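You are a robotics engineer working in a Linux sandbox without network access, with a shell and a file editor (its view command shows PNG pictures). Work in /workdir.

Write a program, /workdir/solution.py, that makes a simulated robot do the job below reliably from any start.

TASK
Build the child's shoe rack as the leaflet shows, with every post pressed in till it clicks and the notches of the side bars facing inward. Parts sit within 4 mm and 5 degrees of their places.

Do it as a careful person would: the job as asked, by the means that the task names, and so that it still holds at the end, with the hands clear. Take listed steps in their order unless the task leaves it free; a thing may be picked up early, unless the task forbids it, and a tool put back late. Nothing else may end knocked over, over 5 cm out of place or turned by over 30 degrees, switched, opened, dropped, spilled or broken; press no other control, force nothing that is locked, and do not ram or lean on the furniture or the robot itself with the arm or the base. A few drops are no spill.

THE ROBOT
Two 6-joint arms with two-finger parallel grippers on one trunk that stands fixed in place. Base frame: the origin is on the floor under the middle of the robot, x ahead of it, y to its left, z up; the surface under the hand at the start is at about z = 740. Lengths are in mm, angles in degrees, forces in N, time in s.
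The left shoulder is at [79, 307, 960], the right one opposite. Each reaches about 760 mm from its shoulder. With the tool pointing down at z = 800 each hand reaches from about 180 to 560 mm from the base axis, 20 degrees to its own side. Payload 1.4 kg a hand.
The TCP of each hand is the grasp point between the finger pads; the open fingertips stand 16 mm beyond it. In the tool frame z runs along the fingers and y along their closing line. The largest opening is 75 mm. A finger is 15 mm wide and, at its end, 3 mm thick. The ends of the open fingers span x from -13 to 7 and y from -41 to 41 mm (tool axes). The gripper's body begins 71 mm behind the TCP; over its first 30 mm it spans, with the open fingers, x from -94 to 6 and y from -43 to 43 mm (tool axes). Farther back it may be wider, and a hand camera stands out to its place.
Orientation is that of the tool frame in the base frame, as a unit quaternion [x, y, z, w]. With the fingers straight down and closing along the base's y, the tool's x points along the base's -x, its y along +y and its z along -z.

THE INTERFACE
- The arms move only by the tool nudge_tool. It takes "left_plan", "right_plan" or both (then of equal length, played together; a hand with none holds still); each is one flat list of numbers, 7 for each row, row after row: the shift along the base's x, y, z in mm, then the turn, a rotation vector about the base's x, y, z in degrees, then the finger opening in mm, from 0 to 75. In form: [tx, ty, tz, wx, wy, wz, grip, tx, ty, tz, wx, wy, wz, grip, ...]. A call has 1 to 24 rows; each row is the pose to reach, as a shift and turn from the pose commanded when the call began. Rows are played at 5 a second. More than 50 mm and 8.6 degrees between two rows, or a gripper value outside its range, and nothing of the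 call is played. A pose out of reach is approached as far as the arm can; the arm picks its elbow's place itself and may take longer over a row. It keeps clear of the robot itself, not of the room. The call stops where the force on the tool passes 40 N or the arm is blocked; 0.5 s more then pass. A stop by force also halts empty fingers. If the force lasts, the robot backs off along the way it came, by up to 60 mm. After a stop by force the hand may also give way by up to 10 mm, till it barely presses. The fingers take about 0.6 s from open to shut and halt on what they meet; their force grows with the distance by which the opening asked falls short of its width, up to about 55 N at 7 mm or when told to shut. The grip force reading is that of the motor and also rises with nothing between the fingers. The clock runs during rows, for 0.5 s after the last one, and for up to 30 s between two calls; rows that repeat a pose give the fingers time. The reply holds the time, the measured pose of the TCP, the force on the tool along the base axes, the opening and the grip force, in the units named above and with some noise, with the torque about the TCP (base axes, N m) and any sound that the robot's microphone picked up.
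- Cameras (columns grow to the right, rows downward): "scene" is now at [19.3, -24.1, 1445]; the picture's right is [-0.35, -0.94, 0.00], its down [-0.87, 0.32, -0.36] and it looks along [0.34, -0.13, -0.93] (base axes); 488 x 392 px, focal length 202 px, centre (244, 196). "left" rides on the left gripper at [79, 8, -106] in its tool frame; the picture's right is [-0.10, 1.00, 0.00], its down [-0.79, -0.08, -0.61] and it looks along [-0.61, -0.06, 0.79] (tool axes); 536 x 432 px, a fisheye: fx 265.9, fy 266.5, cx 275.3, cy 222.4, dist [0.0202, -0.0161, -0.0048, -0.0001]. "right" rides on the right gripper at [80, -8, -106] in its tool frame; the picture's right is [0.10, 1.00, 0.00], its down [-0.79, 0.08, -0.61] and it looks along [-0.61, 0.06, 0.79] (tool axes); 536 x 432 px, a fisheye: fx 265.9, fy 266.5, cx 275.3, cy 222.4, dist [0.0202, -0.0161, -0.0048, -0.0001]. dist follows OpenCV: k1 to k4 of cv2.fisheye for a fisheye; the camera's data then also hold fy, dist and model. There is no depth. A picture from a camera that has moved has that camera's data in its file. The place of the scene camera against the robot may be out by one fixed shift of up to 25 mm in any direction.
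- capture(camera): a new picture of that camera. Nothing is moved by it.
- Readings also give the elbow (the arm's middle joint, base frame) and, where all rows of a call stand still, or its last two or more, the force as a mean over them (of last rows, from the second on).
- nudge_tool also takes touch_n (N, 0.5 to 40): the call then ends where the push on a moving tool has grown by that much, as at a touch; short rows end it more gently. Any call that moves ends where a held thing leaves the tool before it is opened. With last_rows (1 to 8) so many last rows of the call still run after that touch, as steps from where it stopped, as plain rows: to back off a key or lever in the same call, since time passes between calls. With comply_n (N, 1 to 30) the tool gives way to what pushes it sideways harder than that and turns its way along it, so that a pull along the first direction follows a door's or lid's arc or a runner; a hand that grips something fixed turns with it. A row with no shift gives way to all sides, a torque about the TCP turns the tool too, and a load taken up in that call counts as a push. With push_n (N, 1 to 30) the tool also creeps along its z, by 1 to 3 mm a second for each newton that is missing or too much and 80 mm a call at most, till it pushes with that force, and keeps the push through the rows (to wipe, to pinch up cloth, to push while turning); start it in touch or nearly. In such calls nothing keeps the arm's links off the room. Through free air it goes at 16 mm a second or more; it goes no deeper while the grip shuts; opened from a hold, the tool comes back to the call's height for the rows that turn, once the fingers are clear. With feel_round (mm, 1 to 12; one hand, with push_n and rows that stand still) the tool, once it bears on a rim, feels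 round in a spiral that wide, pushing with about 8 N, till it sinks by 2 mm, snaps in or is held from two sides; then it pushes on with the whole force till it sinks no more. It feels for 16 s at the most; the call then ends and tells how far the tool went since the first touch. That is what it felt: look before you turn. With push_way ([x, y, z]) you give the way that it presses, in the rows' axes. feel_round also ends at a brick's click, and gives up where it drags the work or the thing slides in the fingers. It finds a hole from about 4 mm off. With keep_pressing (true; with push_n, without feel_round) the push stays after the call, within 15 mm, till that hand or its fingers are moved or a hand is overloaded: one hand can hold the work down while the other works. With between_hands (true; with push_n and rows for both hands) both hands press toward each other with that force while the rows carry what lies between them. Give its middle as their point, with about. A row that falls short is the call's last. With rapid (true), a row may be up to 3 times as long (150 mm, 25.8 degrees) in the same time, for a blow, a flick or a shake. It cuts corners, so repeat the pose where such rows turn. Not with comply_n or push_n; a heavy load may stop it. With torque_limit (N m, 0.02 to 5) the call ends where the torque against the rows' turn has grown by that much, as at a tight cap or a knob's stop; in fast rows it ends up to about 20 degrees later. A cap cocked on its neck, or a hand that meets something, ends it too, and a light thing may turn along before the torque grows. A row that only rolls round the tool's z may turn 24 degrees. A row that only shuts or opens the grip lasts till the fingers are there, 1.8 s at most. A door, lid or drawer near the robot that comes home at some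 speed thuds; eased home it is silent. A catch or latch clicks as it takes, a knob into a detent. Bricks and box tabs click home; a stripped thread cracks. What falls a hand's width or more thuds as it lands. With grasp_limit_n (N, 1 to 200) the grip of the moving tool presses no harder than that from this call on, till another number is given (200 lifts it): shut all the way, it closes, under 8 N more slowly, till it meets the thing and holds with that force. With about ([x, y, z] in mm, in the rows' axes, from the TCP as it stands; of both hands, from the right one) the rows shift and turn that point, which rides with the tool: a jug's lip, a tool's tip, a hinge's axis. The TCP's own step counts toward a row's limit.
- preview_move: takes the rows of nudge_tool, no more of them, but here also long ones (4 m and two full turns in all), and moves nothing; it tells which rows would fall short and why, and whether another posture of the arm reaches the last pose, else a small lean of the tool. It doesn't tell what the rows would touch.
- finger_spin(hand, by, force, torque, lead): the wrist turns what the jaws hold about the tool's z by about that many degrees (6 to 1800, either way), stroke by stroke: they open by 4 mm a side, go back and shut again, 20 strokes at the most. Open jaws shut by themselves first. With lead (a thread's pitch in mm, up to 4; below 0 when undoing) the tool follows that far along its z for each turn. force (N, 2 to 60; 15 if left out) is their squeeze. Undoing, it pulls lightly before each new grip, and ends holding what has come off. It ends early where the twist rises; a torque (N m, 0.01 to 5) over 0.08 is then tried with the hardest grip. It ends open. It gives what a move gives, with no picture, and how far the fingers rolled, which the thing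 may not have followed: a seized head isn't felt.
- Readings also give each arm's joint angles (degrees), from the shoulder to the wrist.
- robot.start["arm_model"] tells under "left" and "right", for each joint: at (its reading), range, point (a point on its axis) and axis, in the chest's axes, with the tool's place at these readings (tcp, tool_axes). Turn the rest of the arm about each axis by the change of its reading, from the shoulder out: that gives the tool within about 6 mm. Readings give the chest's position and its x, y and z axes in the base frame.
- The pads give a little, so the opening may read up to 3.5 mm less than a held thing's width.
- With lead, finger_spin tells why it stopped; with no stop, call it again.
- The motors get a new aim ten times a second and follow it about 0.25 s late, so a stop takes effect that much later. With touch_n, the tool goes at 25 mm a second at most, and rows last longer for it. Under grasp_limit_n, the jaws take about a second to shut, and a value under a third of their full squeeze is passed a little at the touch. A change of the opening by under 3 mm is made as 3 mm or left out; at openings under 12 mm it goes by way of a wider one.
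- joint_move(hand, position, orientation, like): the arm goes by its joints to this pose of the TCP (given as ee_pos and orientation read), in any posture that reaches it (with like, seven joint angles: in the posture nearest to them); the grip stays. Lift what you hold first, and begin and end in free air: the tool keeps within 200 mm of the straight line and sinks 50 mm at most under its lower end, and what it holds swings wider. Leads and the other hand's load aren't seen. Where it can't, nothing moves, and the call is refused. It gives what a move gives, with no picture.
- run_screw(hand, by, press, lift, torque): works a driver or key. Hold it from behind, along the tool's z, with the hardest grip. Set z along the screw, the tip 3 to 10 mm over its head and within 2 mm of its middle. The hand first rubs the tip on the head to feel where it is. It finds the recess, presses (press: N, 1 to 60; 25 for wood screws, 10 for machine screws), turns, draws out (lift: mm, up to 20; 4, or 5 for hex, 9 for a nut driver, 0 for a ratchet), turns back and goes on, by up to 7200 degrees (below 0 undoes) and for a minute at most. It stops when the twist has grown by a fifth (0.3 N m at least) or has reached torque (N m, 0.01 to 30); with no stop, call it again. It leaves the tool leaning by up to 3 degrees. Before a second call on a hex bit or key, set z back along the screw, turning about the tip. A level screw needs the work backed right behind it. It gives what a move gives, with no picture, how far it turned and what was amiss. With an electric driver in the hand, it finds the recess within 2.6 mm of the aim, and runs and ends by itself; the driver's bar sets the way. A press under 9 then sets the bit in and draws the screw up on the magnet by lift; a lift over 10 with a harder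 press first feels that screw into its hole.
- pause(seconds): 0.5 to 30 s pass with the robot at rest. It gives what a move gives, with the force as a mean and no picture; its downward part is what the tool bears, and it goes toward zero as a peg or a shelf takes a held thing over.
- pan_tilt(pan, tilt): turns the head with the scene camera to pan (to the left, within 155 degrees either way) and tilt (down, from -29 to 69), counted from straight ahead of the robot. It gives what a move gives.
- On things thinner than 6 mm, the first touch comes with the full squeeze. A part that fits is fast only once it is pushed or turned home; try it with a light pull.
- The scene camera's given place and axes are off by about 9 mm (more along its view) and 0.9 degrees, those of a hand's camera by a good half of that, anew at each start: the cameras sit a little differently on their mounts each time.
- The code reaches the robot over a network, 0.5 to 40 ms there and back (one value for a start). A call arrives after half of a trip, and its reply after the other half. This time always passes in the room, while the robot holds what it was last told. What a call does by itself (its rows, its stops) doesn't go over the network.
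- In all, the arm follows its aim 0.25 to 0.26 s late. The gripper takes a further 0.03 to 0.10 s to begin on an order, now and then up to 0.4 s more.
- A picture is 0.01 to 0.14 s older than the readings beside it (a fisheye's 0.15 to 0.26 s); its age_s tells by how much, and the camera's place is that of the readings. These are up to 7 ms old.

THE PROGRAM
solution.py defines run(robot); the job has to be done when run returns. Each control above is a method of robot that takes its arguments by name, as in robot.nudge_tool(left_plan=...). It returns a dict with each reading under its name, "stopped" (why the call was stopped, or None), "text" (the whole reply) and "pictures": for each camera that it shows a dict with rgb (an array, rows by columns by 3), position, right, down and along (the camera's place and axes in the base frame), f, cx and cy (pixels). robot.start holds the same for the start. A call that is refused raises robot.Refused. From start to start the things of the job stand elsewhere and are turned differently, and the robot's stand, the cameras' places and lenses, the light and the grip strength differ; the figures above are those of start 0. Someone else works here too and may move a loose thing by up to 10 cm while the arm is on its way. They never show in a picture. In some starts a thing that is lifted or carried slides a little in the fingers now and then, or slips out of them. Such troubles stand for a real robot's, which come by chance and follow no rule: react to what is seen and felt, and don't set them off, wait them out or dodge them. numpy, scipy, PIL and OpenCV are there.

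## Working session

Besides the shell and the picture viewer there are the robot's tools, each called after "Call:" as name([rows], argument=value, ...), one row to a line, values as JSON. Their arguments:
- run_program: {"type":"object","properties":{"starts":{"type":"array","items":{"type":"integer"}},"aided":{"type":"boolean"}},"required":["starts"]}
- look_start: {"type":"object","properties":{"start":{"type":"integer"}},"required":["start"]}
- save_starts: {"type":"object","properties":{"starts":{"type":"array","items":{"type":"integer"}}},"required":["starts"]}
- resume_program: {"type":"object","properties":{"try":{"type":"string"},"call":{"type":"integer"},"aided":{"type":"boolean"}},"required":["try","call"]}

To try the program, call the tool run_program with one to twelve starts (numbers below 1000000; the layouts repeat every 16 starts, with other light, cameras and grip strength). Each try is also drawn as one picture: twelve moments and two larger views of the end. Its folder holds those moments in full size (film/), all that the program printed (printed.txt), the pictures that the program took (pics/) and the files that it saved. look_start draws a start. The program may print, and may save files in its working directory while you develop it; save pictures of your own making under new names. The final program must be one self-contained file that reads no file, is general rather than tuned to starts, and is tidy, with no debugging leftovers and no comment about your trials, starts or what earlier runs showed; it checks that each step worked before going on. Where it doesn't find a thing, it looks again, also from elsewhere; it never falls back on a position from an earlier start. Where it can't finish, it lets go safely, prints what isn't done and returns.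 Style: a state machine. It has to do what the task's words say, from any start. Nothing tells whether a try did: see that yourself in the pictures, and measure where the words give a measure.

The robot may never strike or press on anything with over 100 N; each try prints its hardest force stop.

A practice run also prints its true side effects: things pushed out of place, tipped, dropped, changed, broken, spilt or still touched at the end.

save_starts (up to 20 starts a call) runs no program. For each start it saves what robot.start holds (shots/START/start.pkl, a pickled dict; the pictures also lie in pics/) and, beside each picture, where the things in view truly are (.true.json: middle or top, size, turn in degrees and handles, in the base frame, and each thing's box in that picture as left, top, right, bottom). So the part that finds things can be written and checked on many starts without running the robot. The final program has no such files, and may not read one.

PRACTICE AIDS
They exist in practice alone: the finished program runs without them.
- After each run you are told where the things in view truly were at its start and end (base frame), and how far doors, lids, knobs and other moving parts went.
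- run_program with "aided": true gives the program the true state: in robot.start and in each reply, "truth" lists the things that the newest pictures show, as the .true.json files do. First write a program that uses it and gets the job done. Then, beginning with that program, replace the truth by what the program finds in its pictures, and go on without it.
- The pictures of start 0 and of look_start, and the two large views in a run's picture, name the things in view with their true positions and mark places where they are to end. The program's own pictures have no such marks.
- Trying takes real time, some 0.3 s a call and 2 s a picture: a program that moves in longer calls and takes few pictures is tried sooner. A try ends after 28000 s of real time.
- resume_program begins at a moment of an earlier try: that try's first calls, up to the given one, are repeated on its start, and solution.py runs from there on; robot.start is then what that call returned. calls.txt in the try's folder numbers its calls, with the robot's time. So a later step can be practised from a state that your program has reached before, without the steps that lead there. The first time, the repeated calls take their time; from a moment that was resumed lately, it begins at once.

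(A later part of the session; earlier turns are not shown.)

```bash
cd /workdir && cat src/c_belief.py; sed -n 283,320p src/h_job.py
```

```text
# ---------------------------------------------------------------- what is believed about the arms and the things

class Thing:
    """One thing of the kit. Its pose is None while it is not found, and counts from the tool while it is held."""

    def __init__(self, kind, slot):
        self.kind, self.slot = kind, slot
        self.pose = self.hand = self.base = None
        self.built = False
        self.side = 0.0
        self.seen = self.misses = self.searches = 0
        self.last_seen = np.array([400.0, 300.0])


class Belief:
    """A Kalman filter over the errors of both arms' joints, the cameras' mounts and the poses of the things.

    A joint truly stands at its reading plus an offset, its play, its sag under the arm's weight and a slow drift.
    """

    PLAY = np.array([0.22, 0.16, 0.1, 0.08, 0.12, 0.1]) * DEG
    SAG = np.array([0, 0.1, 0.1, 0.5, 0.5, 0]) * DEG
    USUAL_TORQUE = np.array([0, 7, 5.5, 0.5, 0, 0])
    DRIFT = np.array([0.12, 0.12, 0.15, 0.15, 0.15, 0.15]) * DEG

    def __init__(self, start):
        self.kin = {hand: Kinematics(start, hand) for hand in HANDS}
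        self.joints = {"left": slice(0, 24), "right": slice(24, 48)}
        self.lenses = {"left": slice(48, 54), "right": slice(54, 60), "scene": slice(60, 66)}
        self.things = [Thing(kind, slice(66 + 6 * i, 72 + 6 * i)) for i, kind in enumerate(KIT)]
        self.shelf = self.things[0]
        self.size = self.things[-1].slot.stop
        self.P = np.zeros((self.size, self.size))
        self.errors = {hand: np.r_[np.zeros(6), self.PLAY, self.SAG, np.zeros(6)] for hand in HANDS}
        self.mounts = dict(MOUNTS, scene=np.eye(4))
        self.q, self.lean, self.opening = {}, {}, {}
        for hand in HANDS:
            deviations = np.r_[np.full(6, 1.8 * DEG), np.full(6, 0.06 * DEG), 0.7 * self.SAG, self.DRIFT]
            self.P[self.joints[hand], self.joints[hand]] = np.diag(deviations ** 2)
            self.P[self.lenses[hand], self.lenses[hand]] = spread([2.5, 2.5, 7], 0.35)

    def of(self, *kinds):
        return [t for t in self.things if t.kind in kinds]

    def known(self):
        return [t for t in self.things if t.pose is not None]

    def held(self, hand):
        return next((t for t in self.things if t.hand == hand), None)

    def group(self, thing):
        """The thing and all that stands in it."""
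        return [thing] + [t for t in self.known() if t.base is thing]

    # The arms.

    def moved(self, hand, q, lean, opening):
        """Takes new joint readings, and the side (-1 to 1) toward which each joint was last driven."""
        if hand in self.q:
            keep = np.exp(-norm(q - self.q[hand]) / (60 * DEG))
            drift = np.arange(self.size)[self.joints[hand]][18:]
            self.errors[hand][18:] *= keep
            self.P[drift] *= keep
            self.P[:, drift] *= keep
            self.P[drift, drift] += (1.02 - keep ** 2) * self.DRIFT ** 2 + (0.04 * DEG * (lean - self.lean[hand])) ** 2
        self.q[hand], self.lean[hand], self.opening[hand] = q, lean, opening

    def jolt(self, hand, size=1.0):
        """The arm is bent by a touch, or springs back from one."""
        drift = np.arange(self.size)[self.joints[hand]][18:]
        self.P[drift, drift] += (size * self.DRIFT) ** 2

    def distrust(self, hand):
        offsets = np.arange(self.size)[self.joints[hand]][:6]
        self.P[offsets, offsets] += (0.8 * DEG) ** 2

    def head_at(self, T):
        slot = self.lenses["scene"]
        self.mounts["scene"], self.P[slot], self.P[:, slot] = T, 0, 0
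        self.P[slot, slot] = spread(16, 0.7)

    def error_terms(self, hand, q, lean):
        sag = self.kin[hand].weight_torque(q) - self.USUAL_TORQUE
        return np.hstack([np.eye(6), np.diag(-lean), np.diag(sag), np.eye(6)])

    def joint_error(self, hand, q, lean):
        return self.error_terms(hand, q, lean) @ self.errors[hand]

    def angles(self, hand):
        return self.q[hand] + self.joint_error(hand, self.q[hand], self.lean[hand])

    def tool(self, hand):
        return self.kin[hand].forward(self.angles(hand))

    def arm(self, hand):
        return arm_balls(self.kin[hand], self.angles(hand), self.opening[hand])[0]

    # Poses, and how they move (as twists in the base frame) with the filter's state.

    def camera(self, name):
        return self.tool(name) @ self.mounts[name] if name in HANDS else self.mounts[name]

    def where(self, thing):
        return self.tool(thing.hand) @ thing.pose if thing.hand else thing.pose

    def hand_moves(self, hand):
        moves = np.zeros((6, self.size))
        if hand in HANDS:
            terms = self.error_terms(hand, self.q[hand], self.lean[hand])
            moves[:, self.joints[hand]] = self.kin[hand].jacobian(self.angles(hand), np.zeros(3)) @ terms
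        return moves

    def camera_moves(self, name):
        moves = self.hand_moves(name)
        moves[:, self.lenses[name]] = adjoint(self.camera(name))
        return moves

    def thing_moves(self, thing):
        moves = self.hand_moves(thing.hand)
        moves[:, thing.slot] = adjoint(self.where(thing))
        return moves

    def doubt(self, thing, moves):
        """Covariance of the thing's pose, in its own axes, against something that moves as given."""
        A = adjoint(inv(self.where(thing))) @ (self.thing_moves(thing) - moves)
        return A @ self.P @ A.T

    # Measurements.

    def observe(self, residual, information, slope):
        """Weighs in a cost r' H r / 2 + slope' r; residual() gives the twist r and its derivative by the state."""
        total = np.zeros(self.size)
        for _ in range(3):
            r, A = residual()
            PA = self.P @ A.T
            gain = PA @ np.linalg.inv(np.eye(6) + information @ A @ PA)
            step = -gain @ (information @ (r - A @ total) + slope) - total
            total += step
            for hand in HANDS:
                self.errors[hand] += step[self.joints[hand]]
            for name, slot in self.lenses.items():
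                self.mounts[name] = self.mounts[name] @ twist(step[slot])
            for thing in self.known():
                thing.pose = thing.pose @ twist(step[thing.slot])
            if np.abs(A @ step)[:3].max() < 1.5 and np.abs(A @ step)[3:].max() < 0.5 * DEG:
                break
        self.P -= gain @ information @ PA.T
        self.P = (self.P + self.P.T) / 2

    def observe_thing(self, name, thing, fit):
        def residual():
            T = self.where(thing)
            moves = self.thing_moves(thing) - self.camera_moves(name)
            return local(self.camera(name) @ fit.pose, T), adjoint(inv(T)) @ moves
        self.observe(residual, fit.information, fit.slope)

    def observe_mount(self, hand, mount, information, slope):
        self.observe(lambda: (local(mount, self.mounts[hand]), np.eye(self.size)[self.lenses[hand]]), information, slope)

    # Things that are moved.

    def derive(self, thing, A, noise):
        """From now on the thing's error is A times the state, plus noise."""
        rows = A @ self.P
        self.P[thing.slot], self.P[:, thing.slot] = rows, rows.T
        self.P[thing.slot, thing.slot] = rows @ A.T + noise

    def put(self, thing, T, noise, base=None):
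        """Sets a thing, with all that stands in it, down at T: by itself or fixed to a base."""
        riders = [(rider, inv(thing.pose) @ rider.pose) for rider in self.group(thing)[1:]]
        thing.pose, thing.hand, thing.base, thing.misses = T, None, base, 0
        moves = self.thing_moves(base) if base else np.zeros((6, self.size))
        self.derive(thing, adjoint(inv(T)) @ moves, noise)
        for rider, seat in riders:
            self.put(rider, T @ seat, SEATED, thing)

    def loosen(self, thing, frame, covariance):
        """The thing, with all that stands in it, may have moved by a twist in the axes of the frame."""
        A = np.zeros((self.size, 6))
        for member in self.group(thing):
            A[member.slot] = adjoint(inv(self.where(member)) @ frame)
        self.P += A @ covariance @ A.T

    def unsettle(self, thing, size=1.0):
        """Allows for a thing having slid: between the jaws if it is held, else on what it stands on."""
        if thing.hand:
            frame, doubt = self.tool(thing.hand), spread([3, 0.2, 3], [0.3, 3, 0.3])
            doubt += carried(spread([0, 0, 4], 0), np.eye(4), frame)
        else:
            frame, doubt = at(*thing.pose[:3, 3]), spread([2, 2, 0.02], [0.01, 0.01, 150 / thing.kind.length])
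        self.loosen(thing, frame, doubt * size ** 2)

    def hand_to(self, thing, hand):
        """The thing stays where it is, and rides with the hand (or, for None, with nothing) from now on."""
        T = self.where(thing)
        self.derive(thing, adjoint(inv(T)) @ (self.thing_moves(thing) - self.hand_moves(hand)), 0)
        thing.pose, thing.hand, thing.base = inv(self.tool(hand)) @ T if hand else T, hand, None

    def clamp(self, thing):
        """The jaws have centred the held thing and laid it against their faces."""
        R, y = thing.pose[:3, :3], np.array([0, 1.0, 0])
        if thing.kind.round:
            T = aligned(R[:, 2], unit(R[:, 2] * [1, 0, 1])) @ thing.pose
        else:
            face = R[:, 0] if abs(R[1, 0]) > abs(R[1, 2]) else R[:, 2]
            T = aligned(face, np.sign(face[1]) * y) @ thing.pose
        thing.pose = shifted(T, -y * apply(T, thing.kind.shape.ball[:3])[1])
        A = adjoint(thing.pose)
        free = np.linalg.solve(A, np.diag([1, 0, 1, 0, 1, 0]) @ A)
        noise = carried(spread([1, 0.25, 1], [0.3, 1.5, 0.3]), np.eye(4), thing.pose)
        self.derive(thing, free @ np.eye(self.size)[thing.slot], noise)

    def turn_round(self, thing):
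        """A bar's notches are on its other side."""
        thing.pose = thing.pose @ turn("z", 180)
        self.derive(thing, adjoint(turn("z", 180)) @ np.eye(self.size)[thing.slot], 0)

    def lose(self, thing):
        thing.last_seen, thing.searches = self.where(thing)[:2, 3], 0
        thing.pose = thing.hand = thing.base = None
        thing.built, thing.side, thing.misses = False, 0.0, 0
            return arm.clicks or self.height() < 7
        return self.is_seen_in() or self.push_on(8) or self.push_on(14)

    def push_on(self, force):
        """Pushes a bar that has caught on its way down the posts; whether that brings it home."""
        belief, arm = self.belief, self.arms[self.move.hand]
        gaps = self.misfit(self.move.part, belief.shelf.pose @ self.seat.pose)
        if belief.shelf.misses or norm(gaps[:, :2]).max() > 6 or np.ptp(gaps[:, 2]) > 14:
            return False
        arm.press(arm.q, belief.tool(arm.hand)[:3, 3], force)
        arm.relax(arm.q)
        return self.is_seen_in()

    def is_seen_in(self):
        """Whether the held part has sunk into its seat; it may have tipped or missed, which only a picture tells."""
        belief, part = self.belief, self.move.part
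        belief.jolt(part.hand)
        belief.unsettle(part, 0.6)
        belief.unsettle(belief.shelf, 0.4)
        self.look(OTHER[part.hand])
        belief.jolt(part.hand)
        gaps = self.misfit(part, belief.shelf.pose @ self.seat.pose) * ([3, 3, 1] if part.kind is POST else 1)
        return norm(gaps).max() < 7.5 and not belief.shelf.misses

    def push_home(self, hand):
        """Presses a post ever harder till it clicks; a bar only needs a light push."""
        arm, seat = self.arms[hand], self.seat
        q, seat.presses = arm.q, seat.presses + 1
        try:
            for force in FORCES[seat.kind]:
                if not arm.clicks:
                    arm.press(q, self.belief.tool(hand)[:3, 3], force)
        except Trouble as trouble:
            print(f"{seat.name}: {trouble}")
        seat.done = arm.take_clicks() > 0 and seat.kind is POST
        arm.relax(q)
        self.belief.unsettle(self.belief.shelf, 0.7)
```

```bash
cd /workdir && cat runs/025_start10/printed.txt | cut -c1-200 | head -40; grep -n "STATE\|state" runs/025_start10/trace.txt | head -3; wc -l runs/025_start10/trace.txt; cat dev/trace.py
```

```text
lower near right post, fit: the post and its seat are not seen well enough
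upper far left post, set_down: the right arm finds no free way
upper far right post, fit: the post and its seat are not seen well enough
upper near right post: stopped in row 7 (left hand): the arm was blocked; the commanded pose is now the measured one
right top bar, fit: the top bar doesn't go in
right top bar, review: the shelf is not where it was
right top bar, fit: the top bar doesn't go in
right top bar, fit: the top bar doesn't go in
right top bar, review: the shelf is not where it was
right top bar, fit: the top bar doesn't go in
right top bar, fit: the top bar doesn't go in
right top bar, review: the shelf is not where it was
right top bar, check_bar: the top bar is not on its posts
right top bar, check_bar: the top bar is not on its posts
Not done: right top bar, upper far rail, upper middle rail, upper near rail
calls 855 real 2628 {'preview_move': 190, 'preview_move n': 124, 'nudge_tool': 1647, 'nudge_tool n': 408, 'capture': 317, 'capture n': 171, 'pause': 262, 'pause n': 152}
995 runs/025_start10/trace.txt
np.set_printoptions(precision=1, suppress=True, linewidth=200)
NAMES = {'rail holder': HOLDER, 'bottom shelf': SHELF, 'rack post': POST, 'rack rail': RAIL, 'middle side bar': MIDDLE_BAR, 'top side bar': TOP_BAR}
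LOG = open('trace.txt', 'w', buffering=1)
def log(*a): print(*a, file=LOG)
TIMES = collections.Counter()
class Proxy:
    def __init__(s, robot): s.robot, s.start, s.Refused, s.n, s.last, s.truth = robot, robot.start, robot.Refused, 0, None, None
    def __getattr__(s, name):
        def call(**kw):
            s.n += 1; t0 = time.time()
            r = getattr(s.robot, name)(**kw); TIMES[name] += time.time() - t0; TIMES[name + ' n'] += 1
            if r.get('truth'): s.truth = r['truth']
            if name == 'capture': s.last = r
            elif name == 'preview_move':
                if 'every row' not in r['text']: log('      PREVIEW', r['text'])
            else:
                ex = [l for l in r['text'].split('\n') if not l.startswith(('left_', 'right_', 'chest', 'head', 't:', 'truth')) and 'joints allow' not in l]
                h = next((h for h in HANDS if h + '_plan' in kw), None)
                if h: log('      #%d t=%.0f' % (s.n, r['t']), h, len(kw[h + '_plan']) // 7, 'rows', np.array(r[h + '_ee_pos']), 'F', np.array(r[h + '_contact_force']), 'w', r[h + '_grip_width'], ' | '.join(ex)[:400])
            return r
        return call
def overlay(sight, view, fits, s=1.5):
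    b = sight.belief; img = cv2.resize((255 * (view.rgb / 255) ** .8)[:, :, ::-1].astype(np.uint8), None, fx=s, fy=s, interpolation=cv2.INTER_CUBIC)
    for t in b.known():
        X = inv(b.camera(view.name)) @ b.where(t); P, o = sight.outline(view, t.kind, X, sight.surroundings(view.name, [t]))
        for u in (view.pixels(apply(X, P)) + .5) * s - .5: cv2.circle(img, tuple(np.round(u * 16).astype(int)), 10, (255, 0, 255), -1, cv2.LINE_AA, 4)
        if t.kind in BARS:
            u = (view.pixels(apply(X, [[0, 0, 34], [22, 0, 34]])) * s).astype(int); cv2.line(img, tuple(u[0]), tuple(u[1]), (0, 255, 255), 1)
        if fits.get(t) and len(P):
            u = (view.pixels(apply(X, P.mean(0))) * s).astype(int); cv2.putText(img, '%d' % (100 * fits[t].share), tuple(u), 0, .45, (0, 255, 0), 1)
    return img
def truth_errors(job):
    b, out = job.belief, []
    def mid(t): return apply(b.where(t), t.kind.shape.ball[:3] * (t.kind is not SHELF) + [0, 0, 13 * (t.kind is SHELF)])
    for t in [b.shelf] + ([job.move.part] if job.move else []) + ([b.things[2]] if job.seat.kind is RAIL else []):
        c = [np.array(x['centre']) for x in job.robot.truth or [] if NAMES.get(x['name']) is t.kind]
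        if t.pose is not None and c: d = min((mid(t) - x for x in c), key=norm); out.append(f'{t.kind.name} {d}')
    return '; '.join(out)
FITS = {}
_follow, _look, _press, _hover = Sight.follow, Job.look, Arm.press, Job.hover
def follow(s, view, t):
    FITS[t] = f = _follow(s, view, t); return f
def look(s, hand):
    n = s.robot.n + 1; FITS.clear(); dump_obj(s, f'snaps/look{n:03d}.pkl'); t0 = time.process_time()
    v = _look(s, hand); b = s.belief
    log(f'    look #{n} {hand} {time.process_time() - t0:.1f}s known {len(b.known())}', ' '.join(f'{t.kind.name[:2]}{b.things.index(t)}:{f.share * 100:.0f}/{f.count}' for t, f in FITS.items() if f), '|', truth_errors(s))
    p = s.move and s.move.part
    if p and p.hand and s.move.action == 'fit': log('       misfit', s.misfit(p, b.shelf.pose @ s.seat.pose).ravel(), 'unsure %.2f' % s.unsure(p))
    if s.robot.truth: pickle.dump(s.robot.truth, open(f'snaps/truth{n:03d}.pkl', 'wb'))
    if p and p.built and p is s.seat.part and p.kind in BARS: log('       seat misfit', s.misfit(p, b.shelf.pose @ s.seat.pose).ravel(), 'unsure z %.2f' % s.unsure(p, [2]))
    cv2.imwrite(f'over/{n:03d}.jpg', overlay(s.sight, v, FITS)); return v
def press(s, q, point, force): log('     press', force); _press(s, q, point, force)
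def hover(s, place, *a):
    _hover(s, place, *a); log('       hovered', s.misfit(s.move.part, s.belief.shelf.pose @ place).ravel())
_vote, _height = Sight.vote_on_rail, Job.height
def vote(s, view, rail, place):
    r = _vote(s, view, rail, place); log('       vote', apply(inv(s.belief.shelf.pose), place[:3, 3]), '%.2f %.2f' % tuple(r)); return r
def height(s):
    r = _height(s); log('       height %.1f' % r); return r
Sight.vote_on_rail, Job.height = vote, height
Sight.follow, Job.look, Arm.press, Job.hover = follow, look, press, hover
def wrap(name, f):
    def state(s):
        m = s.move
        if name not in ('recover',) or True: dump_obj(s, f'snaps/state{s.robot.n:03d}_{name}.pkl')
        log(f'#{s.robot.n} {name}: {s.seat.name}', (m.hand, round(float(m.cost), 1), m.tool[:3, 3], m.tool[:3, 2]) if m and name in ('pick', 'fit', 'lay', 'hand_over', 'set_down') else '')
        try: return f(s)
        except Trouble as t: log('  TROUBLE', t); raise
    setattr(Job, name, state)
for _n in STATES: wrap(_n, getattr(Job, _n))
def run(robot):
    os.makedirs('snaps', exist_ok=True); os.makedirs('over', exist_ok=True); robot = Proxy(robot); t0 = time.time()
    if RESUME:
        job = load_obj(RESUME, robot); name = os.path.basename(RESUME); robot.n = int(name[5:8])
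        st = pickle.load(open('/workdir/shots/0/start.pkl', 'rb')); job.planner.fields = Planner(job.belief, job.room, job.sight, st).fields
        job.run(name[9:-4])
    else: Job(robot).run()
    print('calls', robot.n, 'real', round(time.time() - t0), {k: round(v) for k, v in TIMES.items()})
```

```bash
cd /workdir && n=$(grep -n "fit: right top bar" runs/025_start10/trace.txt | head -1 | cut -d: -f1); sed -n "$((n-14)),$((n+95))p" runs/025_start10/trace.txt | cut -c1-230
```

```text
      #537 t=868 left 2 rows [ 301.1 -201.4  974.7] F [-0.1 -0.4  0.2] w 35.9 stops so far: 1
      #539 t=870 left 6 rows [ 298.7 -197.  1021.6] F [-2.9  6.6 -3.7] w 35.9 stops so far: 1
#539 choose: upper near right post 
#539 pick: right top bar ('right', 1.3, array([237.7, -73.3, 762.7]), array([ 0.1,  0.5, -0.9]))
      #541 t=876 left 24 rows [ 350.5  440.9 1028.3] F [4.3 2.4 1.9] w 35.9 stops so far: 1
      #542 t=877 left 4 rows [ 306.2  469.8 1018.8] F [4.6 1.6 1.4] w 35.9 stops so far: 1
      #544 t=883 right 24 rows [235.7 -73.7 814.8] F [0.5 0.5 2.7] w 37.7 stops so far: 1
      #545 t=883 right 1 rows [235.9 -73.4 814.8] F [0.4 0.1 2.6] w 37.7 stops so far: 1
    look #546 right 0.2s known 21 sh0:94/85 to14:89/123 to13:97/74 po1:94/17 po4:81/65 | shelf [ 2.   6.  -0.8]; top bar [-3.   0.5  0.7]
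      #549 t=887 right 9 rows [237.2 -69.9 767.1] F [0.5 0.4 2.1] w 37.7 stops so far: 1
      #550 t=889 right 8 rows [239.  -70.5 765.8] F [ 1.1 -1.   2.8] w 37.7 stops so far: 1
      #551 t=890 right 2 rows [238.6 -70.8 765.3] F [-0.2 -1.4  5.8] w 17.7 stops so far: 1
      #553 t=892 right 6 rows [241.1 -68.9 825. ] F [-0.1 -0.7 -4.8] w 17.7 stops so far: 1
#553 carry: right top bar 
#553 fit: right top bar ('right', 0.1, array([ 383.1, -198. ,  991.9]), array([ 0.5, -0. , -0.9]))
      #555 t=898 right 24 rows [ 386.  -192.  1039.9] F [3.6 1.7 1.9] w 17.7 stops so far: 1
    look #556 right 0.3s known 21 sh0:77/207 to14:82/51 mi12:75/56 ra2:93/73 po1:88/32 po10:78/34 po7:99/84 po4:82/34 ra18:97/51 ra17:108/46 ra15:110/34 | shelf [-2.8  1.7 -0.7]; top bar [0.3 0.2 0.8]
       misfit [ -6.6 -10.  -48.9  -6.6  -9.7 -46.3] unsure 1.63
      #559 t=904 left 21 rows [ 373.2  -96.6 1089.5] F [-5.   4.3 -3.2] w 74.9 stops so far: 1
    look #560 left 0.2s known 21 to14:83/129 ra2:93/59 mi11:86/63 po10:92/84 po8:63/84 ra18:64/75 ra17:79/75 ra15:106/81 | shelf [-3.6  2.4 -0.7]; top bar [-1.5 -0.5 -0.3]
       misfit [ -6.1  -8.4 -46.4  -6.1  -8.5 -46.6] unsure 0.84
      #562 t=907 right 8 rows [ 378.7 -200.4 1018.2] F [3.9 1.9 2.2] w 17.7 stops so far: 1
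       hovered [  0.8   0.2 -25.2   0.8   0.  -25.2]
    look #563 right 0.3s known 21 sh0:81/197 to14:82/51 mi12:63/54 ra2:91/74 po1:96/24 po10:89/53 po7:102/84 po4:70/29 ra18:97/54 ra17:107/49 ra15:110/36 | shelf [-3.6  2.4 -0.7]; top bar [-1.1 -0.4  0.3]
       misfit [  0.7  -0.5 -24.9   0.7  -0.7 -25.3] unsure 1.10
    look #565 left 0.2s known 21 to14:78/132 ra2:98/64 mi11:86/63 po10:98/84 po8:64/84 ra18:66/79 ra17:80/75 ra15:106/80 | shelf [-3.7  2.5 -0.7]; top bar [-1.4 -0.4 -0.2]
       misfit [  0.8  -0.3 -24.6   0.8  -0.7 -24.5] unsure 0.78
      #566 t=911 right 8 rows [ 378.8 -202.6 1017.5] F [2.9 1.  1.7] w 17.7 stops so far: 1
      #567 t=913 right 8 rows [ 379.4 -201.8 1019.7] F [2.9 1.4 1.9] w 17.7 stops so far: 1
       hovered [  0.1   1.1 -26.1   0.1   0.7 -26.4]
      #568 t=915 right 7 rows [ 379.2 -201.5 1006. ] F [0.7 0.  5.7] w 17.7 stops so far: 1
    look #569 left 0.2s known 21 to14:76/130 ra2:96/67 mi11:84/63 po10:91/68 po8:67/72 ra18:70/82 ra17:75/76 ra15:106/81 | shelf [-3.6  3.  -0.7]; top bar [-2.6 -1.1 -0.7]
       misfit [ 2.1  4.  -9.3  2.1  3.4 -6.9] unsure 1.16
     press 8
      #571 t=918 right 6 rows [ 376.5 -203.5  992.7] F [ 0.8 -1.   8.7] w 17.7 stops so far: 1
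      #572 t=920 right 4 rows [ 377.8 -204.4  993.9] F [ 0.3 -0.1  1.8] w 17.7 stops so far: 1
    look #573 left 0.2s known 21 to14:84/116 ra2:94/72 mi11:89/61 po10:92/68 po8:57/76 ra18:74/81 ra17:82/75 ra15:106/81 | shelf [-3.7  3.3 -0.7]; top bar [-3.1 -3.9 -1.9]
       misfit [3.4 7.4 1.6 3.3 6.2 0.7] unsure 1.23
       height -1.1
      #575 t=922 right 4 rows [ 377.9 -204.  1024.8] F [-3.  -1.4 -3.7] w 17.7 stops so far: 1
    look #576 left 0.2s known 21 to14:82/133 ra2:89/75 mi11:90/61 po10:96/83 po8:70/84 ra18:72/81 ra17:83/75 ra15:107/81 | shelf [-3.6  3.3 -0.7]; top bar [-3.1 -4.5 -1.7]
       misfit [  3.4   9.1 -29.4   3.3   7.7 -30.7] unsure 1.07
  TROUBLE the top bar doesn't go in
#577 recover: right top bar 
#577 choose: right top bar 
#577 review: right top bar 
      #579 t=928 left 17 rows [348.1 209.1 915.6] F [ 3.1  0.9 -0.1] w 74.9 stops so far: 1
    look #580 left 1.2s known 21 sh0:68/226 mi12:84/131 mi11:66/56 ra2:62/55 to14:72/69 po1:3/37 po5:79/64 po4:85/64 po7:99/48 po6:68/66 po8:113/84 po3:91/26 ra18:66/32 ra15:54/23 po10:91/50 | shelf [-3.6 -1.7 -0.7]; top bar [-3. 
       misfit [  2.4   2.5 -31.6   2.4   2.9 -32.2] unsure 1.28
  TROUBLE the shelf is not where it was
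#581 recover: right top bar 
#581 choose: right top bar 
#581 review: right top bar 
      #583 t=934 left 13 rows [488.3 301.  923.5] F [-4.5 -2.8 -1.7] w 74.9 stops so far: 1
    look #584 left 0.4s known 21 sh0:93/314 mi12:77/148 to13:75/89 ra2:73/15 mi11:74/38 to14:81/42 po1:100/59 po7:84/84 po4:84/64 po5:98/64 po6:60/18 po9:80/35 | shelf [-4.6  2.7 -0.7]; top bar [-3.1 -4.3 -0.3]
       misfit [  2.4   6.5 -32.3   2.4   6.7 -32.6] unsure 1.49
#585 choose: right top bar 
#585 carry: right top bar 
#585 fit: right top bar ('right', 1.1, array([ 377.7, -200.9,  991.9]), array([ 0.5, -0. , -0.9]))
      #586 t=938 right 9 rows [ 380.7 -199.7 1042.1] F [3.3 0.6 2.6] w 17.7 stops so far: 1
    look #587 right 0.3s known 21 sh0:87/135 to14:75/52 mi12:74/58 ra2:93/73 po1:91/33 po10:83/40 po7:95/84 po4:63/33 ra18:99/51 ra17:108/47 ra15:110/35 | shelf [-4.   1.2 -0.7]; top bar [-0.7 -1.2 -1.1]
       misfit [ -2.2  -0.7 -47.1  -2.2  -1.2 -48.2] unsure 1.63
      #590 t=944 left 19 rows [ 338.   -78.6 1146.4] F [ 0.7  0.5 -3. ] w 74.9 stops so far: 1
    look #591 left 0.2s known 21 to14:82/125 mi11:86/71 ra2:86/86 po10:98/84 po8:70/84 ra18:65/85 ra17:84/88 ra15:89/89 | shelf [-4.   1.7 -0.7]; top bar [-1.3 -1.1 -0.6]
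       misfit [ -1.7   0.4 -46.3  -1.8  -1.6 -48.1] unsure 0.88
      #593 t=947 right 8 rows [ 378.8 -200.1 1020.4] F [4.3 1.3 2.1] w 17.7 stops so far: 1
       hovered [ -0.2   0.8 -26.   -0.3   0.1 -25.7]
    look #594 right 0.3s known 21 sh0:81/191 to14:78/54 mi12:65/55 ra2:92/73 po1:96/25 po10:89/52 po7:97/84 po4:70/29 ra18:97/52 ra17:108/46 ra15:109/34 | shelf [-3.9  1.9 -0.7]; top bar [-0.6 -1.1 -0.8]
       misfit [ -0.2   1.  -26.   -0.3   0.2 -26. ] unsure 1.09
    look #596 left 0.2s known 21 to14:86/122 mi11:83/69 ra2:91/80 po8:77/84 po10:95/83 ra18:65/85 ra17:82/88 ra15:88/89 | shelf [-3.9  2.  -0.7]; top bar [-0.2 -1.2 -1.5]
       misfit [ -0.7   1.5 -25.1  -0.7   0.2 -25.6] unsure 0.76
      #597 t=951 right 8 rows [ 377.7 -197.8 1021.1] F [ 4.5 -0.2  1.5] w 17.7 stops so far: 1
      #598 t=953 right 8 rows [ 378.1 -198.4 1020.6] F [3.4 1.3 2.1] w 17.7 stops so far: 1
       hovered [ -0.2  -1.1 -25.6  -0.2  -0.8 -25.5]
      #599 t=955 right 7 rows [ 379.4 -197.8 1007.5] F [0.9 0.2 6. ] w 17.7 stops so far: 1
    look #600 left 0.2s known 21 to14:88/120 mi11:88/66 ra2:94/79 po8:76/74 po10:90/67 ra18:70/85 ra17:88/88 ra15:97/86 | shelf [-3.2  2.6 -0.7]; top bar [-0.7 -2.3 -2.4]
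       misfit [ -0.4  -0.6 -14.9  -0.5  -0.4  -9.8] unsure 1.11
     press 8
      #602 t=958 right 6 rows [ 378.9 -198.9 1005.8] F [-1.5  1.1  9.3] w 17.7 stops so far: 1
      #603 t=959 right 4 rows [ 380.1 -198.9 1007.3] F [-2.2 -0.7  2.5] w 17.7 stops so far: 1
    look #604 left 0.2s known 21 to14:90/120 mi11:91/67 ra2:76/126 po8:75/73 po10:95/67 ra18:69/85 ra17:83/88 ra15:97/85 | shelf [-2.9  2.6 -0.7]; top bar [-0.8 -2.8 -3. ]
       misfit [ -0.   -0.3 -14.7  -0.1   0.2  -9. ] unsure 1.23
     press 14
      #606 t=962 right 6 rows [ 375.6 -200.6 1002.4] F [-1.8 -0.6 14. ] w 17.7 stops so far: 1
      #607 t=964 right 4 rows [ 377.9 -199.4 1005.7] F [-0.8 -0.4  2.3] w 17.7 stops so far: 1
    look #608 left 0.2s known 21 to14:88/121 mi11:85/65 ra2:78/120 po8:76/73 po10:97/64 ra18:69/85 ra17:85/88 ra15:98/74 | shelf [-2.9  3.1 -0.7]; top bar [-0.4 -2.4 -3.1]
       misfit [  1.2   0.5 -14.3   1.    1.6  -5.2] unsure 1.31
       height 9.8
      #610 t=966 right 3 rows [ 377.8 -198.1 1025.1] F [-2.5 -1.2 -3.7] w 17.7 stops so far: 1
    look #611 left 0.3s known 21 to14:86/122 mi11:82/62 ra2:74/126 po8:70/84 po10:96/84 ra18:69/85 ra17:84/88 ra15:98/89 | shelf [-3.   3.1 -0.7]; top bar [ 0.1 -3.  -3.9]
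       misfit [  0.4   0.6 -33.4   0.3   2.8 -24.5] unsure 1.24
  TROUBLE the top bar doesn't go in
#612 recover: right top bar 
      #613 t=969 right 5 rows [ 377.4 -198.8 1067.9] F [-2.7 -1.1 -3.2] w 17.7 stops so far: 1
#613 choose: right top bar 
#613 review: right top bar 
      #615 t=972 left 11 rows [ 443.2  146.8 1015.3] F [ 0.4 -0.3  1.3] w 74.9 stops so far: 1
    look #616 left 0.3s known 21 sh0:84/292 mi12:94/97 mi11:87/77 ra2:52/40 po1:100/16 po7:79/83 po9:107/83 po4:66/54 po5:97/56 po8:82/84 po3:71/62 ra18:79/32 po6:86/23 ra15:78/21 | shelf [-4.4  2.8 -0.7]; top bar [ 0.  -3.1 -3.6]
       misfit [ -0.7   0.3 -76.6  -0.9   2.7 -67.9] unsure 1.79
#617 choose: right top bar 
#617 carry: right top bar 
#617 fit: right top bar ('right', 2.0, array([ 375.2, -200. ,  994.8]), array([ 0.5,  0. , -0.9]))
      #618 t=976 right 8 rows [ 374.  -197.6 1043.9] F [4.  1.7 1.1] w 17.7 stops so far: 1
    look #619 right 0.3s known 21 sh0:92/173 to14:72/58 mi12:78/68 ra2:90/71 po1:93/41 po10:88/56 po7:97/84 po4:68/33 ra18:96/53 ra17:108/49 ra15:107/36 | shelf [-3.7  1.9 -0.7]; top bar [ 0.7 -1.5 -3. ]
       misfit [  2.5  -2.1 -47.3   2.4  -1.9 -48.2] unsure 1.63
      #622 t=980 left 9 rows [ 415.5  -52.  1080.6] F [-6.6  3.8 -5. ] w 74.9 stops so far: 1
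    look #623 left 0.4s known 21 mi11:92/125 to14:83/112 sh0:86/85 ra2:73/102 po10:85/84 po8:58/84 po6:50/58 po3:48/26 ra18:64/78 ra17:71/83 ra15:89/84 | shelf [-3.7  2.2 -0.7]; top bar [-1.5 -1.7 -2.4]
       misfit [  4.7  -1.2 -48.6   4.7  -1.7 -48.1] unsure 0.91
      #625 t=984 right 8 rows [ 379.3 -199.5 1021.3] F [3.7 1.  1.3] w 17.7 stops so far: 1
       hovered [ -0.7   0.8 -26.2  -0.7   0.7 -25.5]
```

```bash
cd /workdir && cat dev/t62.py | head -40; python dev/t62.py 25.10:565,569,573,576,600,608
```

```text
from common import *
# t62 run:n ... zoomed replay round the seat
def replay(run,n):
    job=snap(run,n); b=job.belief; h,p=picture(job.folder,n); F={}
    f0=job.sight.follow
    def follow(v,t): F[t]=f=f0(v,t); return f
    job.sight.follow=follow
    class R:
        def capture(s,camera): return {'pictures':{h:p}}
    job.robot=R(); job.arms[h].wait=lambda:None
    v=job.look(h); return job,v,F
def zoom(job,v,F,point,half=50,s=5):
    b=job.belief; u=v.pixels(apply(inv(b.camera(v.name)),point)); img=cv2.resize((255*(v.rgb/255)**.7)[:,:,::-1].astype(np.uint8),None,fx=s,fy=s,interpolation=cv2.INTER_CUBIC)
    for t in b.known():
        X=inv(b.camera(v.name))@b.where(t); P,o=job.sight.outline(v,t.kind,X,job.sight.surroundings(v.name,[t]))
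        for w in (v.pixels(apply(X,P))+.5)*s-.5: cv2.circle(img,tuple(np.round(w*16).astype(int)),20,(255,0,255),-1,cv2.LINE_AA,4)
    img=cv2.copyMakeBorder(img,*[2*half*s]*4,0); x,y=(np.clip(u,-half,[536+half,432+half])*s).astype(int)+2*half*s
    return img[y-half*s:y+half*s,x-half*s:x+half*s].copy()
if __name__=='__main__':
    ims=[]
    for a in sys.argv[1:]:
        run,ns=a.split(':')
        for n in map(int,ns.split(',')):
            job,v,F=replay(run,n); b=job.belief; p=job.move.part
            print(run,n,' '.join(f'{t.kind.name[:2]}{b.things.index(t)}:{f.share*100:.0f}/{f.count}' for t,f in F.items() if f))
            im=zoom(job,v,F,apply(b.shelf.pose@job.seat.pose,[0,0,-25 if p.kind is POST else 10]),50 if p.kind is POST else 83,5 if p.kind is POST else 3); cv2.putText(im,f'{run}:{n}{v.name[0]}',(5,15),0,.5,(0,255,255),1); ims.append(im)
    mont(ims,'/workdir/v/a.png',3,1)
25.10 565 to14:78/132 ra2:98/64 mi11:86/63 po10:98/84 po8:64/84 ra18:66/79 ra17:80/75 ra15:106/80
25.10 569 to14:75/133 ra2:96/67 mi11:84/63 po10:90/68 po8:69/72 ra18:69/82 ra17:76/77 ra15:106/82
25.10 573 to14:83/115 ra2:93/72 mi11:89/61 po10:92/68 po8:57/76 ra18:74/81 ra17:82/75 ra15:106/81
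25.10 576 to14:83/133 ra2:92/73 mi11:90/61 po10:97/83 po8:69/84 ra18:73/81 ra17:82/75 ra15:107/81
25.10 600 to14:88/121 mi11:87/67 ra2:76/125 po8:76/73 po10:89/67 ra18:69/85 ra17:86/88 ra15:96/86
25.10 608 to14:88/120 mi11:84/64 ra2:76/126 po8:76/73 po10:99/64 ra18:68/85 ra17:85/88 ra15:99/73
```

View /workdir/v/a.png

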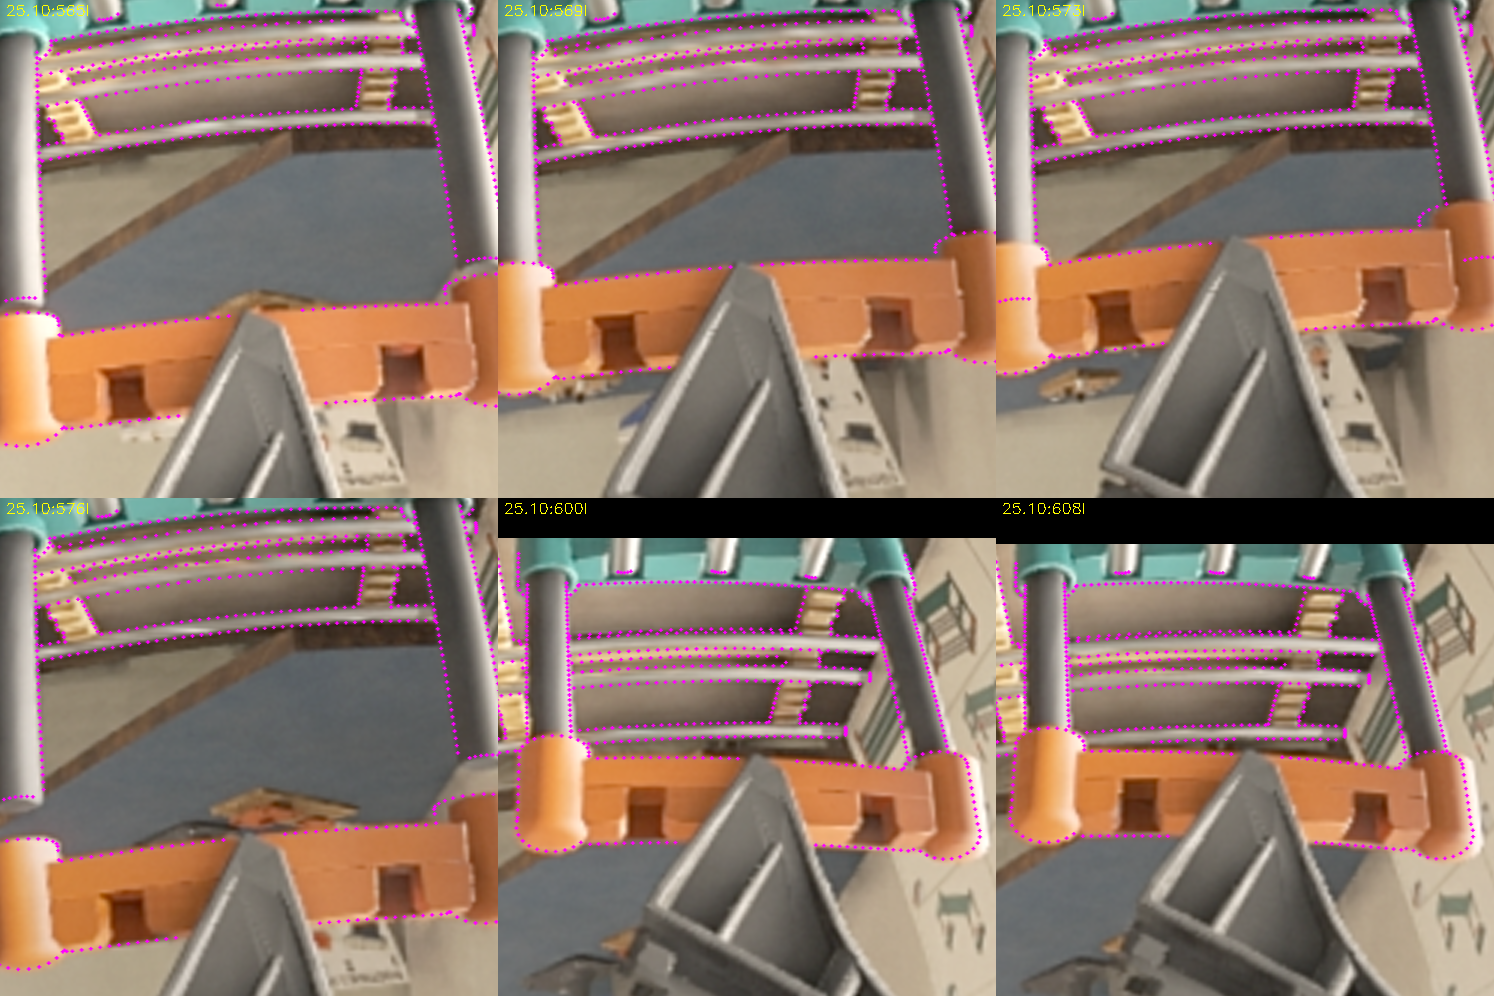

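```bash
cd /workdir && n=$(grep -n "#617 fit" runs/025_start10/trace.txt | head -1 | cut -d: -f1); sed -n "$((n+9)),$((n+125))p" runs/025_start10/trace.txt | grep -v "rows" | sed 's/known 21//' | cut -c1-150
```

```text
    look #626 right 0.3s  sh0:97/189 to14:75/55 mi11:100/17 mi12:76/67 ra2:93/71 po1:95/38 po10:98/54 po7:97/84 po4:61/31 ra18:97/52 ra17:108/48 ra15:
       misfit [ -0.8   0.9 -26.6  -0.8   0.5 -26.1] unsure 1.12
    look #628 left 0.4s  to14:85/121 mi11:87/126 sh0:88/84 ra2:72/102 po10:86/84 po8:62/84 po6:55/58 po3:43/26 ra18:68/78 ra17:73/83 ra15:94/84 | shel
       misfit [ -0.6   1.5 -25.3  -0.7   0.5 -25.3] unsure 0.79
       hovered [ -0.4  -0.1 -24.9  -0.4   0.3 -25.2]
    look #632 left 0.3s  to14:86/123 mi11:94/126 sh0:90/82 ra2:71/102 po10:80/68 po8:64/73 po6:54/58 po3:46/27 ra18:69/77 ra17:75/83 ra15:96/84 | shel
       misfit [ -0.6  -4.1 -14.2  -0.6  -3.6  -9.7] unsure 1.09
     press 8
    look #636 left 0.3s  to14:89/124 mi11:96/126 sh0:91/82 ra2:72/102 po10:79/68 po8:64/72 po6:55/58 po3:46/27 ra18:69/78 ra17:77/83 ra15:91/84 | shel
       misfit [ -0.5  -3.3 -13.7  -0.6  -2.9  -9.2] unsure 1.18
     press 14
    look #640 left 0.3s  to14:83/122 mi11:95/127 sh0:88/81 ra2:73/103 po10:78/65 po8:66/72 po6:55/58 po3:54/28 ra18:69/78 ra17:79/82 ra15:93/84 | shel
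       misfit [  0.9  -2.1 -13.3   0.8  -1.6  -5.7] unsure 1.26
       height 9.5
    look #643 left 0.3s  to14:86/121 mi11:94/126 sh0:79/86 ra2:71/104 po10:84/84 po8:67/84 po6:50/58 po3:59/28 ra18:69/78 ra17:80/82 ra15:88/84 | shel
       misfit [  1.8  -3.2 -36.4   1.7  -1.6 -29.3] unsure 1.13
  TROUBLE the top bar doesn't go in
#644 recover: right top bar 
#644 choose: right top bar 
#644 review: right top bar 
    look #647 left 0.6s  sh0:53/222 mi12:74/99 mi11:56/71 ra2:53/51 to13:80/25 po1:86/51 po5:84/61 po6:99/61 po4:99/44 po9:93/37 po10:102/35 po7:118/2
       misfit [  0.5  -2.8 -36.9   0.4  -0.4 -29.7] unsure 1.46
  TROUBLE the shelf is not where it was
#648 recover: right top bar 
#648 choose: right top bar 
#648 review: right top bar 
    look #651 left 0.5s  sh0:87/286 mi12:86/91 mi11:81/108 to13:93/106 ra2:75/106 to14:97/39 po1:99/67 po9:99/83 po10:71/84 po5:97/54 po6:101/58 po3:4
       misfit [  0.2  -4.3 -36.9   0.1  -3.1 -29.8] unsure 1.20
#652 choose: right top bar 
#652 carry: right top bar 
#652 fit: right top bar ('right', 2.9, array([ 376.4, -199.1,  995.2]), array([ 0.4,  0. , -0.9]))
    look #654 right 0.4s  sh0:95/180 to14:62/61 mi11:48/50 mi12:80/76 ra2:93/70 po1:91/53 po10:98/51 po7:95/84 po8:93/20 po4:70/34 ra18:96/52 ra17:106
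       misfit [ -0.9  -3.9 -51.7  -0.9  -2.8 -49.8] unsure 1.62
    look #658 left 0.4s  to14:85/131 mi11:96/125 ra2:68/99 po8:73/84 po10:85/84 ra18:58/85 ra17:68/79 ra15:94/76 po3:96/23 po6:62/26 | shelf [-3.6  2.
       misfit [  1.5  -3.1 -48.9   1.5  -2.2 -48.5] unsure 0.95
       hovered [  0.5  -0.2 -25.2   0.5  -0.3 -25.3]
    look #661 right 0.4s  sh0:97/182 to14:53/64 mi12:75/72 ra2:93/71 po1:98/47 po10:98/58 po8:78/17 po7:93/84 po4:59/32 ra18:96/53 ra17:106/46 ra15:10
       misfit [ -0.   -0.5 -25.4  -0.   -0.7 -25.5] unsure 1.18
    look #663 left 0.3s  to14:82/129 mi11:92/127 ra2:69/99 po8:77/82 po10:85/84 ra18:53/85 ra17:72/78 ra15:90/76 po3:96/23 po6:62/26 | shelf [-3.6  2.
       misfit [  0.3   0.  -24.2   0.3  -0.5 -25.1] unsure 0.86
       hovered [ -0.4   0.  -25.1  -0.5  -0.8 -24.5]
    look #666 left 0.3s  to14:85/128 mi11:93/127 ra2:68/98 po8:65/73 po10:85/70 ra18:56/84 ra17:73/78 ra15:90/76 po3:98/23 po6:65/27 | shelf [-3.8  2.
       misfit [  0.8   2.9 -12.7   0.8   3.4  -9.4] unsure 1.17
     press 8
    look #670 left 0.3s  to14:86/126 mi11:95/127 ra2:66/98 po8:64/73 po10:78/70 ra18:57/85 ra17:76/78 ra15:92/76 po3:96/23 po6:66/27 | shelf [-3.7  2.
       misfit [  1.2   4.9 -11.8   1.2   5.   -8. ] unsure 1.25
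     press 14
    look #674 left 0.3s  to14:87/113 mi11:95/127 ra2:68/98 po8:76/80 po10:84/73 ra18:59/85 ra17:71/78 ra15:90/76 po3:98/23 po6:67/27 | shelf [-3.3  3.
       misfit [  3.2   6.7 -11.8   3.    7.1  -3.7] unsure 1.33
       height 7.7
    look #677 left 0.3s  to14:81/126 mi11:93/99 ra2:47/66 po8:59/84 po10:62/84 ra18:67/85 ra17:6/75 ra15:48/76 po3:73/40 po6:93/32 | shelf [-6.5  1.1 
       misfit [  1.8   5.2 -32.2   1.6   3.9 -24.2] unsure 3.53
  TROUBLE the top bar doesn't go in
#678 recover: right top bar 
#679 choose: right top bar 
#679 review: right top bar 
    look #682 left 0.5s  sh0:87/279 mi12:76/71 to13:85/59 mi11:4/76 ra2:73/67 po1:90/82 po9:94/84 po5:87/48 po4:92/29 po7:115/77 po6:101/60 po3:18/25 
       misfit [  2.8   5.3 -71.9   2.8   7.1 -66.5] unsure 1.78
#683 choose: right top bar 
#683 carry: right top bar 
#683 fit: right top bar ('right', 3.9, array([ 378. , -198.1,  996.2]), array([ 0.4,  0.1, -0.9]))
    look #685 right 0.4s  sh0:95/191 to14:51/67 mi11:52/21 mi12:82/82 ra2:93/76 po1:88/58 to13:100/13 po10:13/71 po8:10/23 po7:92/84 po4:79/33 ra18:93
       misfit [  0.9  -0.5 -42.9   0.9  -0.3 -44.3] unsure 1.72
    look #689 left 0.2s  to14:88/123 mi11:6/121 ra2:76/91 po10:-1/84 po8:13/84 ra18:41/92 ra17:76/89 ra15:86/88 po6:99/22 po3:54/16 | shelf [-4.   1.8
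       misfit [  0.5  -3.2 -44.7   0.6  -0.2 -44.4] unsure 1.08
       hovered [ -0.2  -1.1 -25.3  -0.2  -0.7 -25.5]
    look #692 right 0.3s  sh0:61/188 to14:61/57 mi11:14/22 mi12:74/74 ra2:92/75 po1:83/48 po10:30/64 po8:86/20 po7:105/84 po4:33/35 ra18:94/57 ra17:10
       misfit [ -0.5  -1.9 -26.   -0.5  -1.7 -26.2] unsure 1.19
    look #694 left 0.3s  to14:89/122 mi11:12/120 ra2:66/112 po10:1/82 po8:15/83 ra18:59/92 ra17:77/89 ra15:85/88 po6:99/21 po3:99/15 | shelf [-3.9  1.
       misfit [ -0.7  -2.3 -24.8  -0.7  -1.6 -25.1] unsure 0.91
       hovered [ -0.6   0.  -28.7  -0.6  -0.2 -27. ]
    look #697 left 0.3s  to14:92/125 mi11:22/120 ra2:64/136 po10:1/75 po8:13/62 ra18:58/91 ra17:79/89 ra15:82/88 po6:91/19 po3:101/14 | shelf [-3.6  1
       misfit [  4.9 -10.4  -6.3   4.2  -6.5 -20.4] unsure 1.42
       height 13.3
    look #700 left 0.3s  to14:86/124 mi11:6/120 ra2:55/134 po10:8/84 po8:17/76 ra18:47/91 ra17:80/89 ra15:74/88 po6:94/18 po3:90/13 | shelf [-3.7  1.9
       misfit [  3.8 -10.8 -22.8   3.   -6.3 -37.5] unsure 1.45
  TROUBLE the top bar doesn't go in
#701 recover: right top bar 
#702 choose: right top bar 
#702 review: right top bar 
    look #705 left 0.9s  sh0:64/307 mi12:83/119 mi11:6/65 to14:79/72 ra2:82/34 po1:37/27 po5:94/63 po4:84/64 po9:103/16 po7:91/12 po8:6/84 ra18:45/24 
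       misfit [  2.6 -16.2 -71.8   1.9 -10.2 -85.7] unsure 3.43
  TROUBLE the shelf is not where it was
#706 recover: right top bar 
#706 choose: right top bar 
#706 review: right top bar 
```

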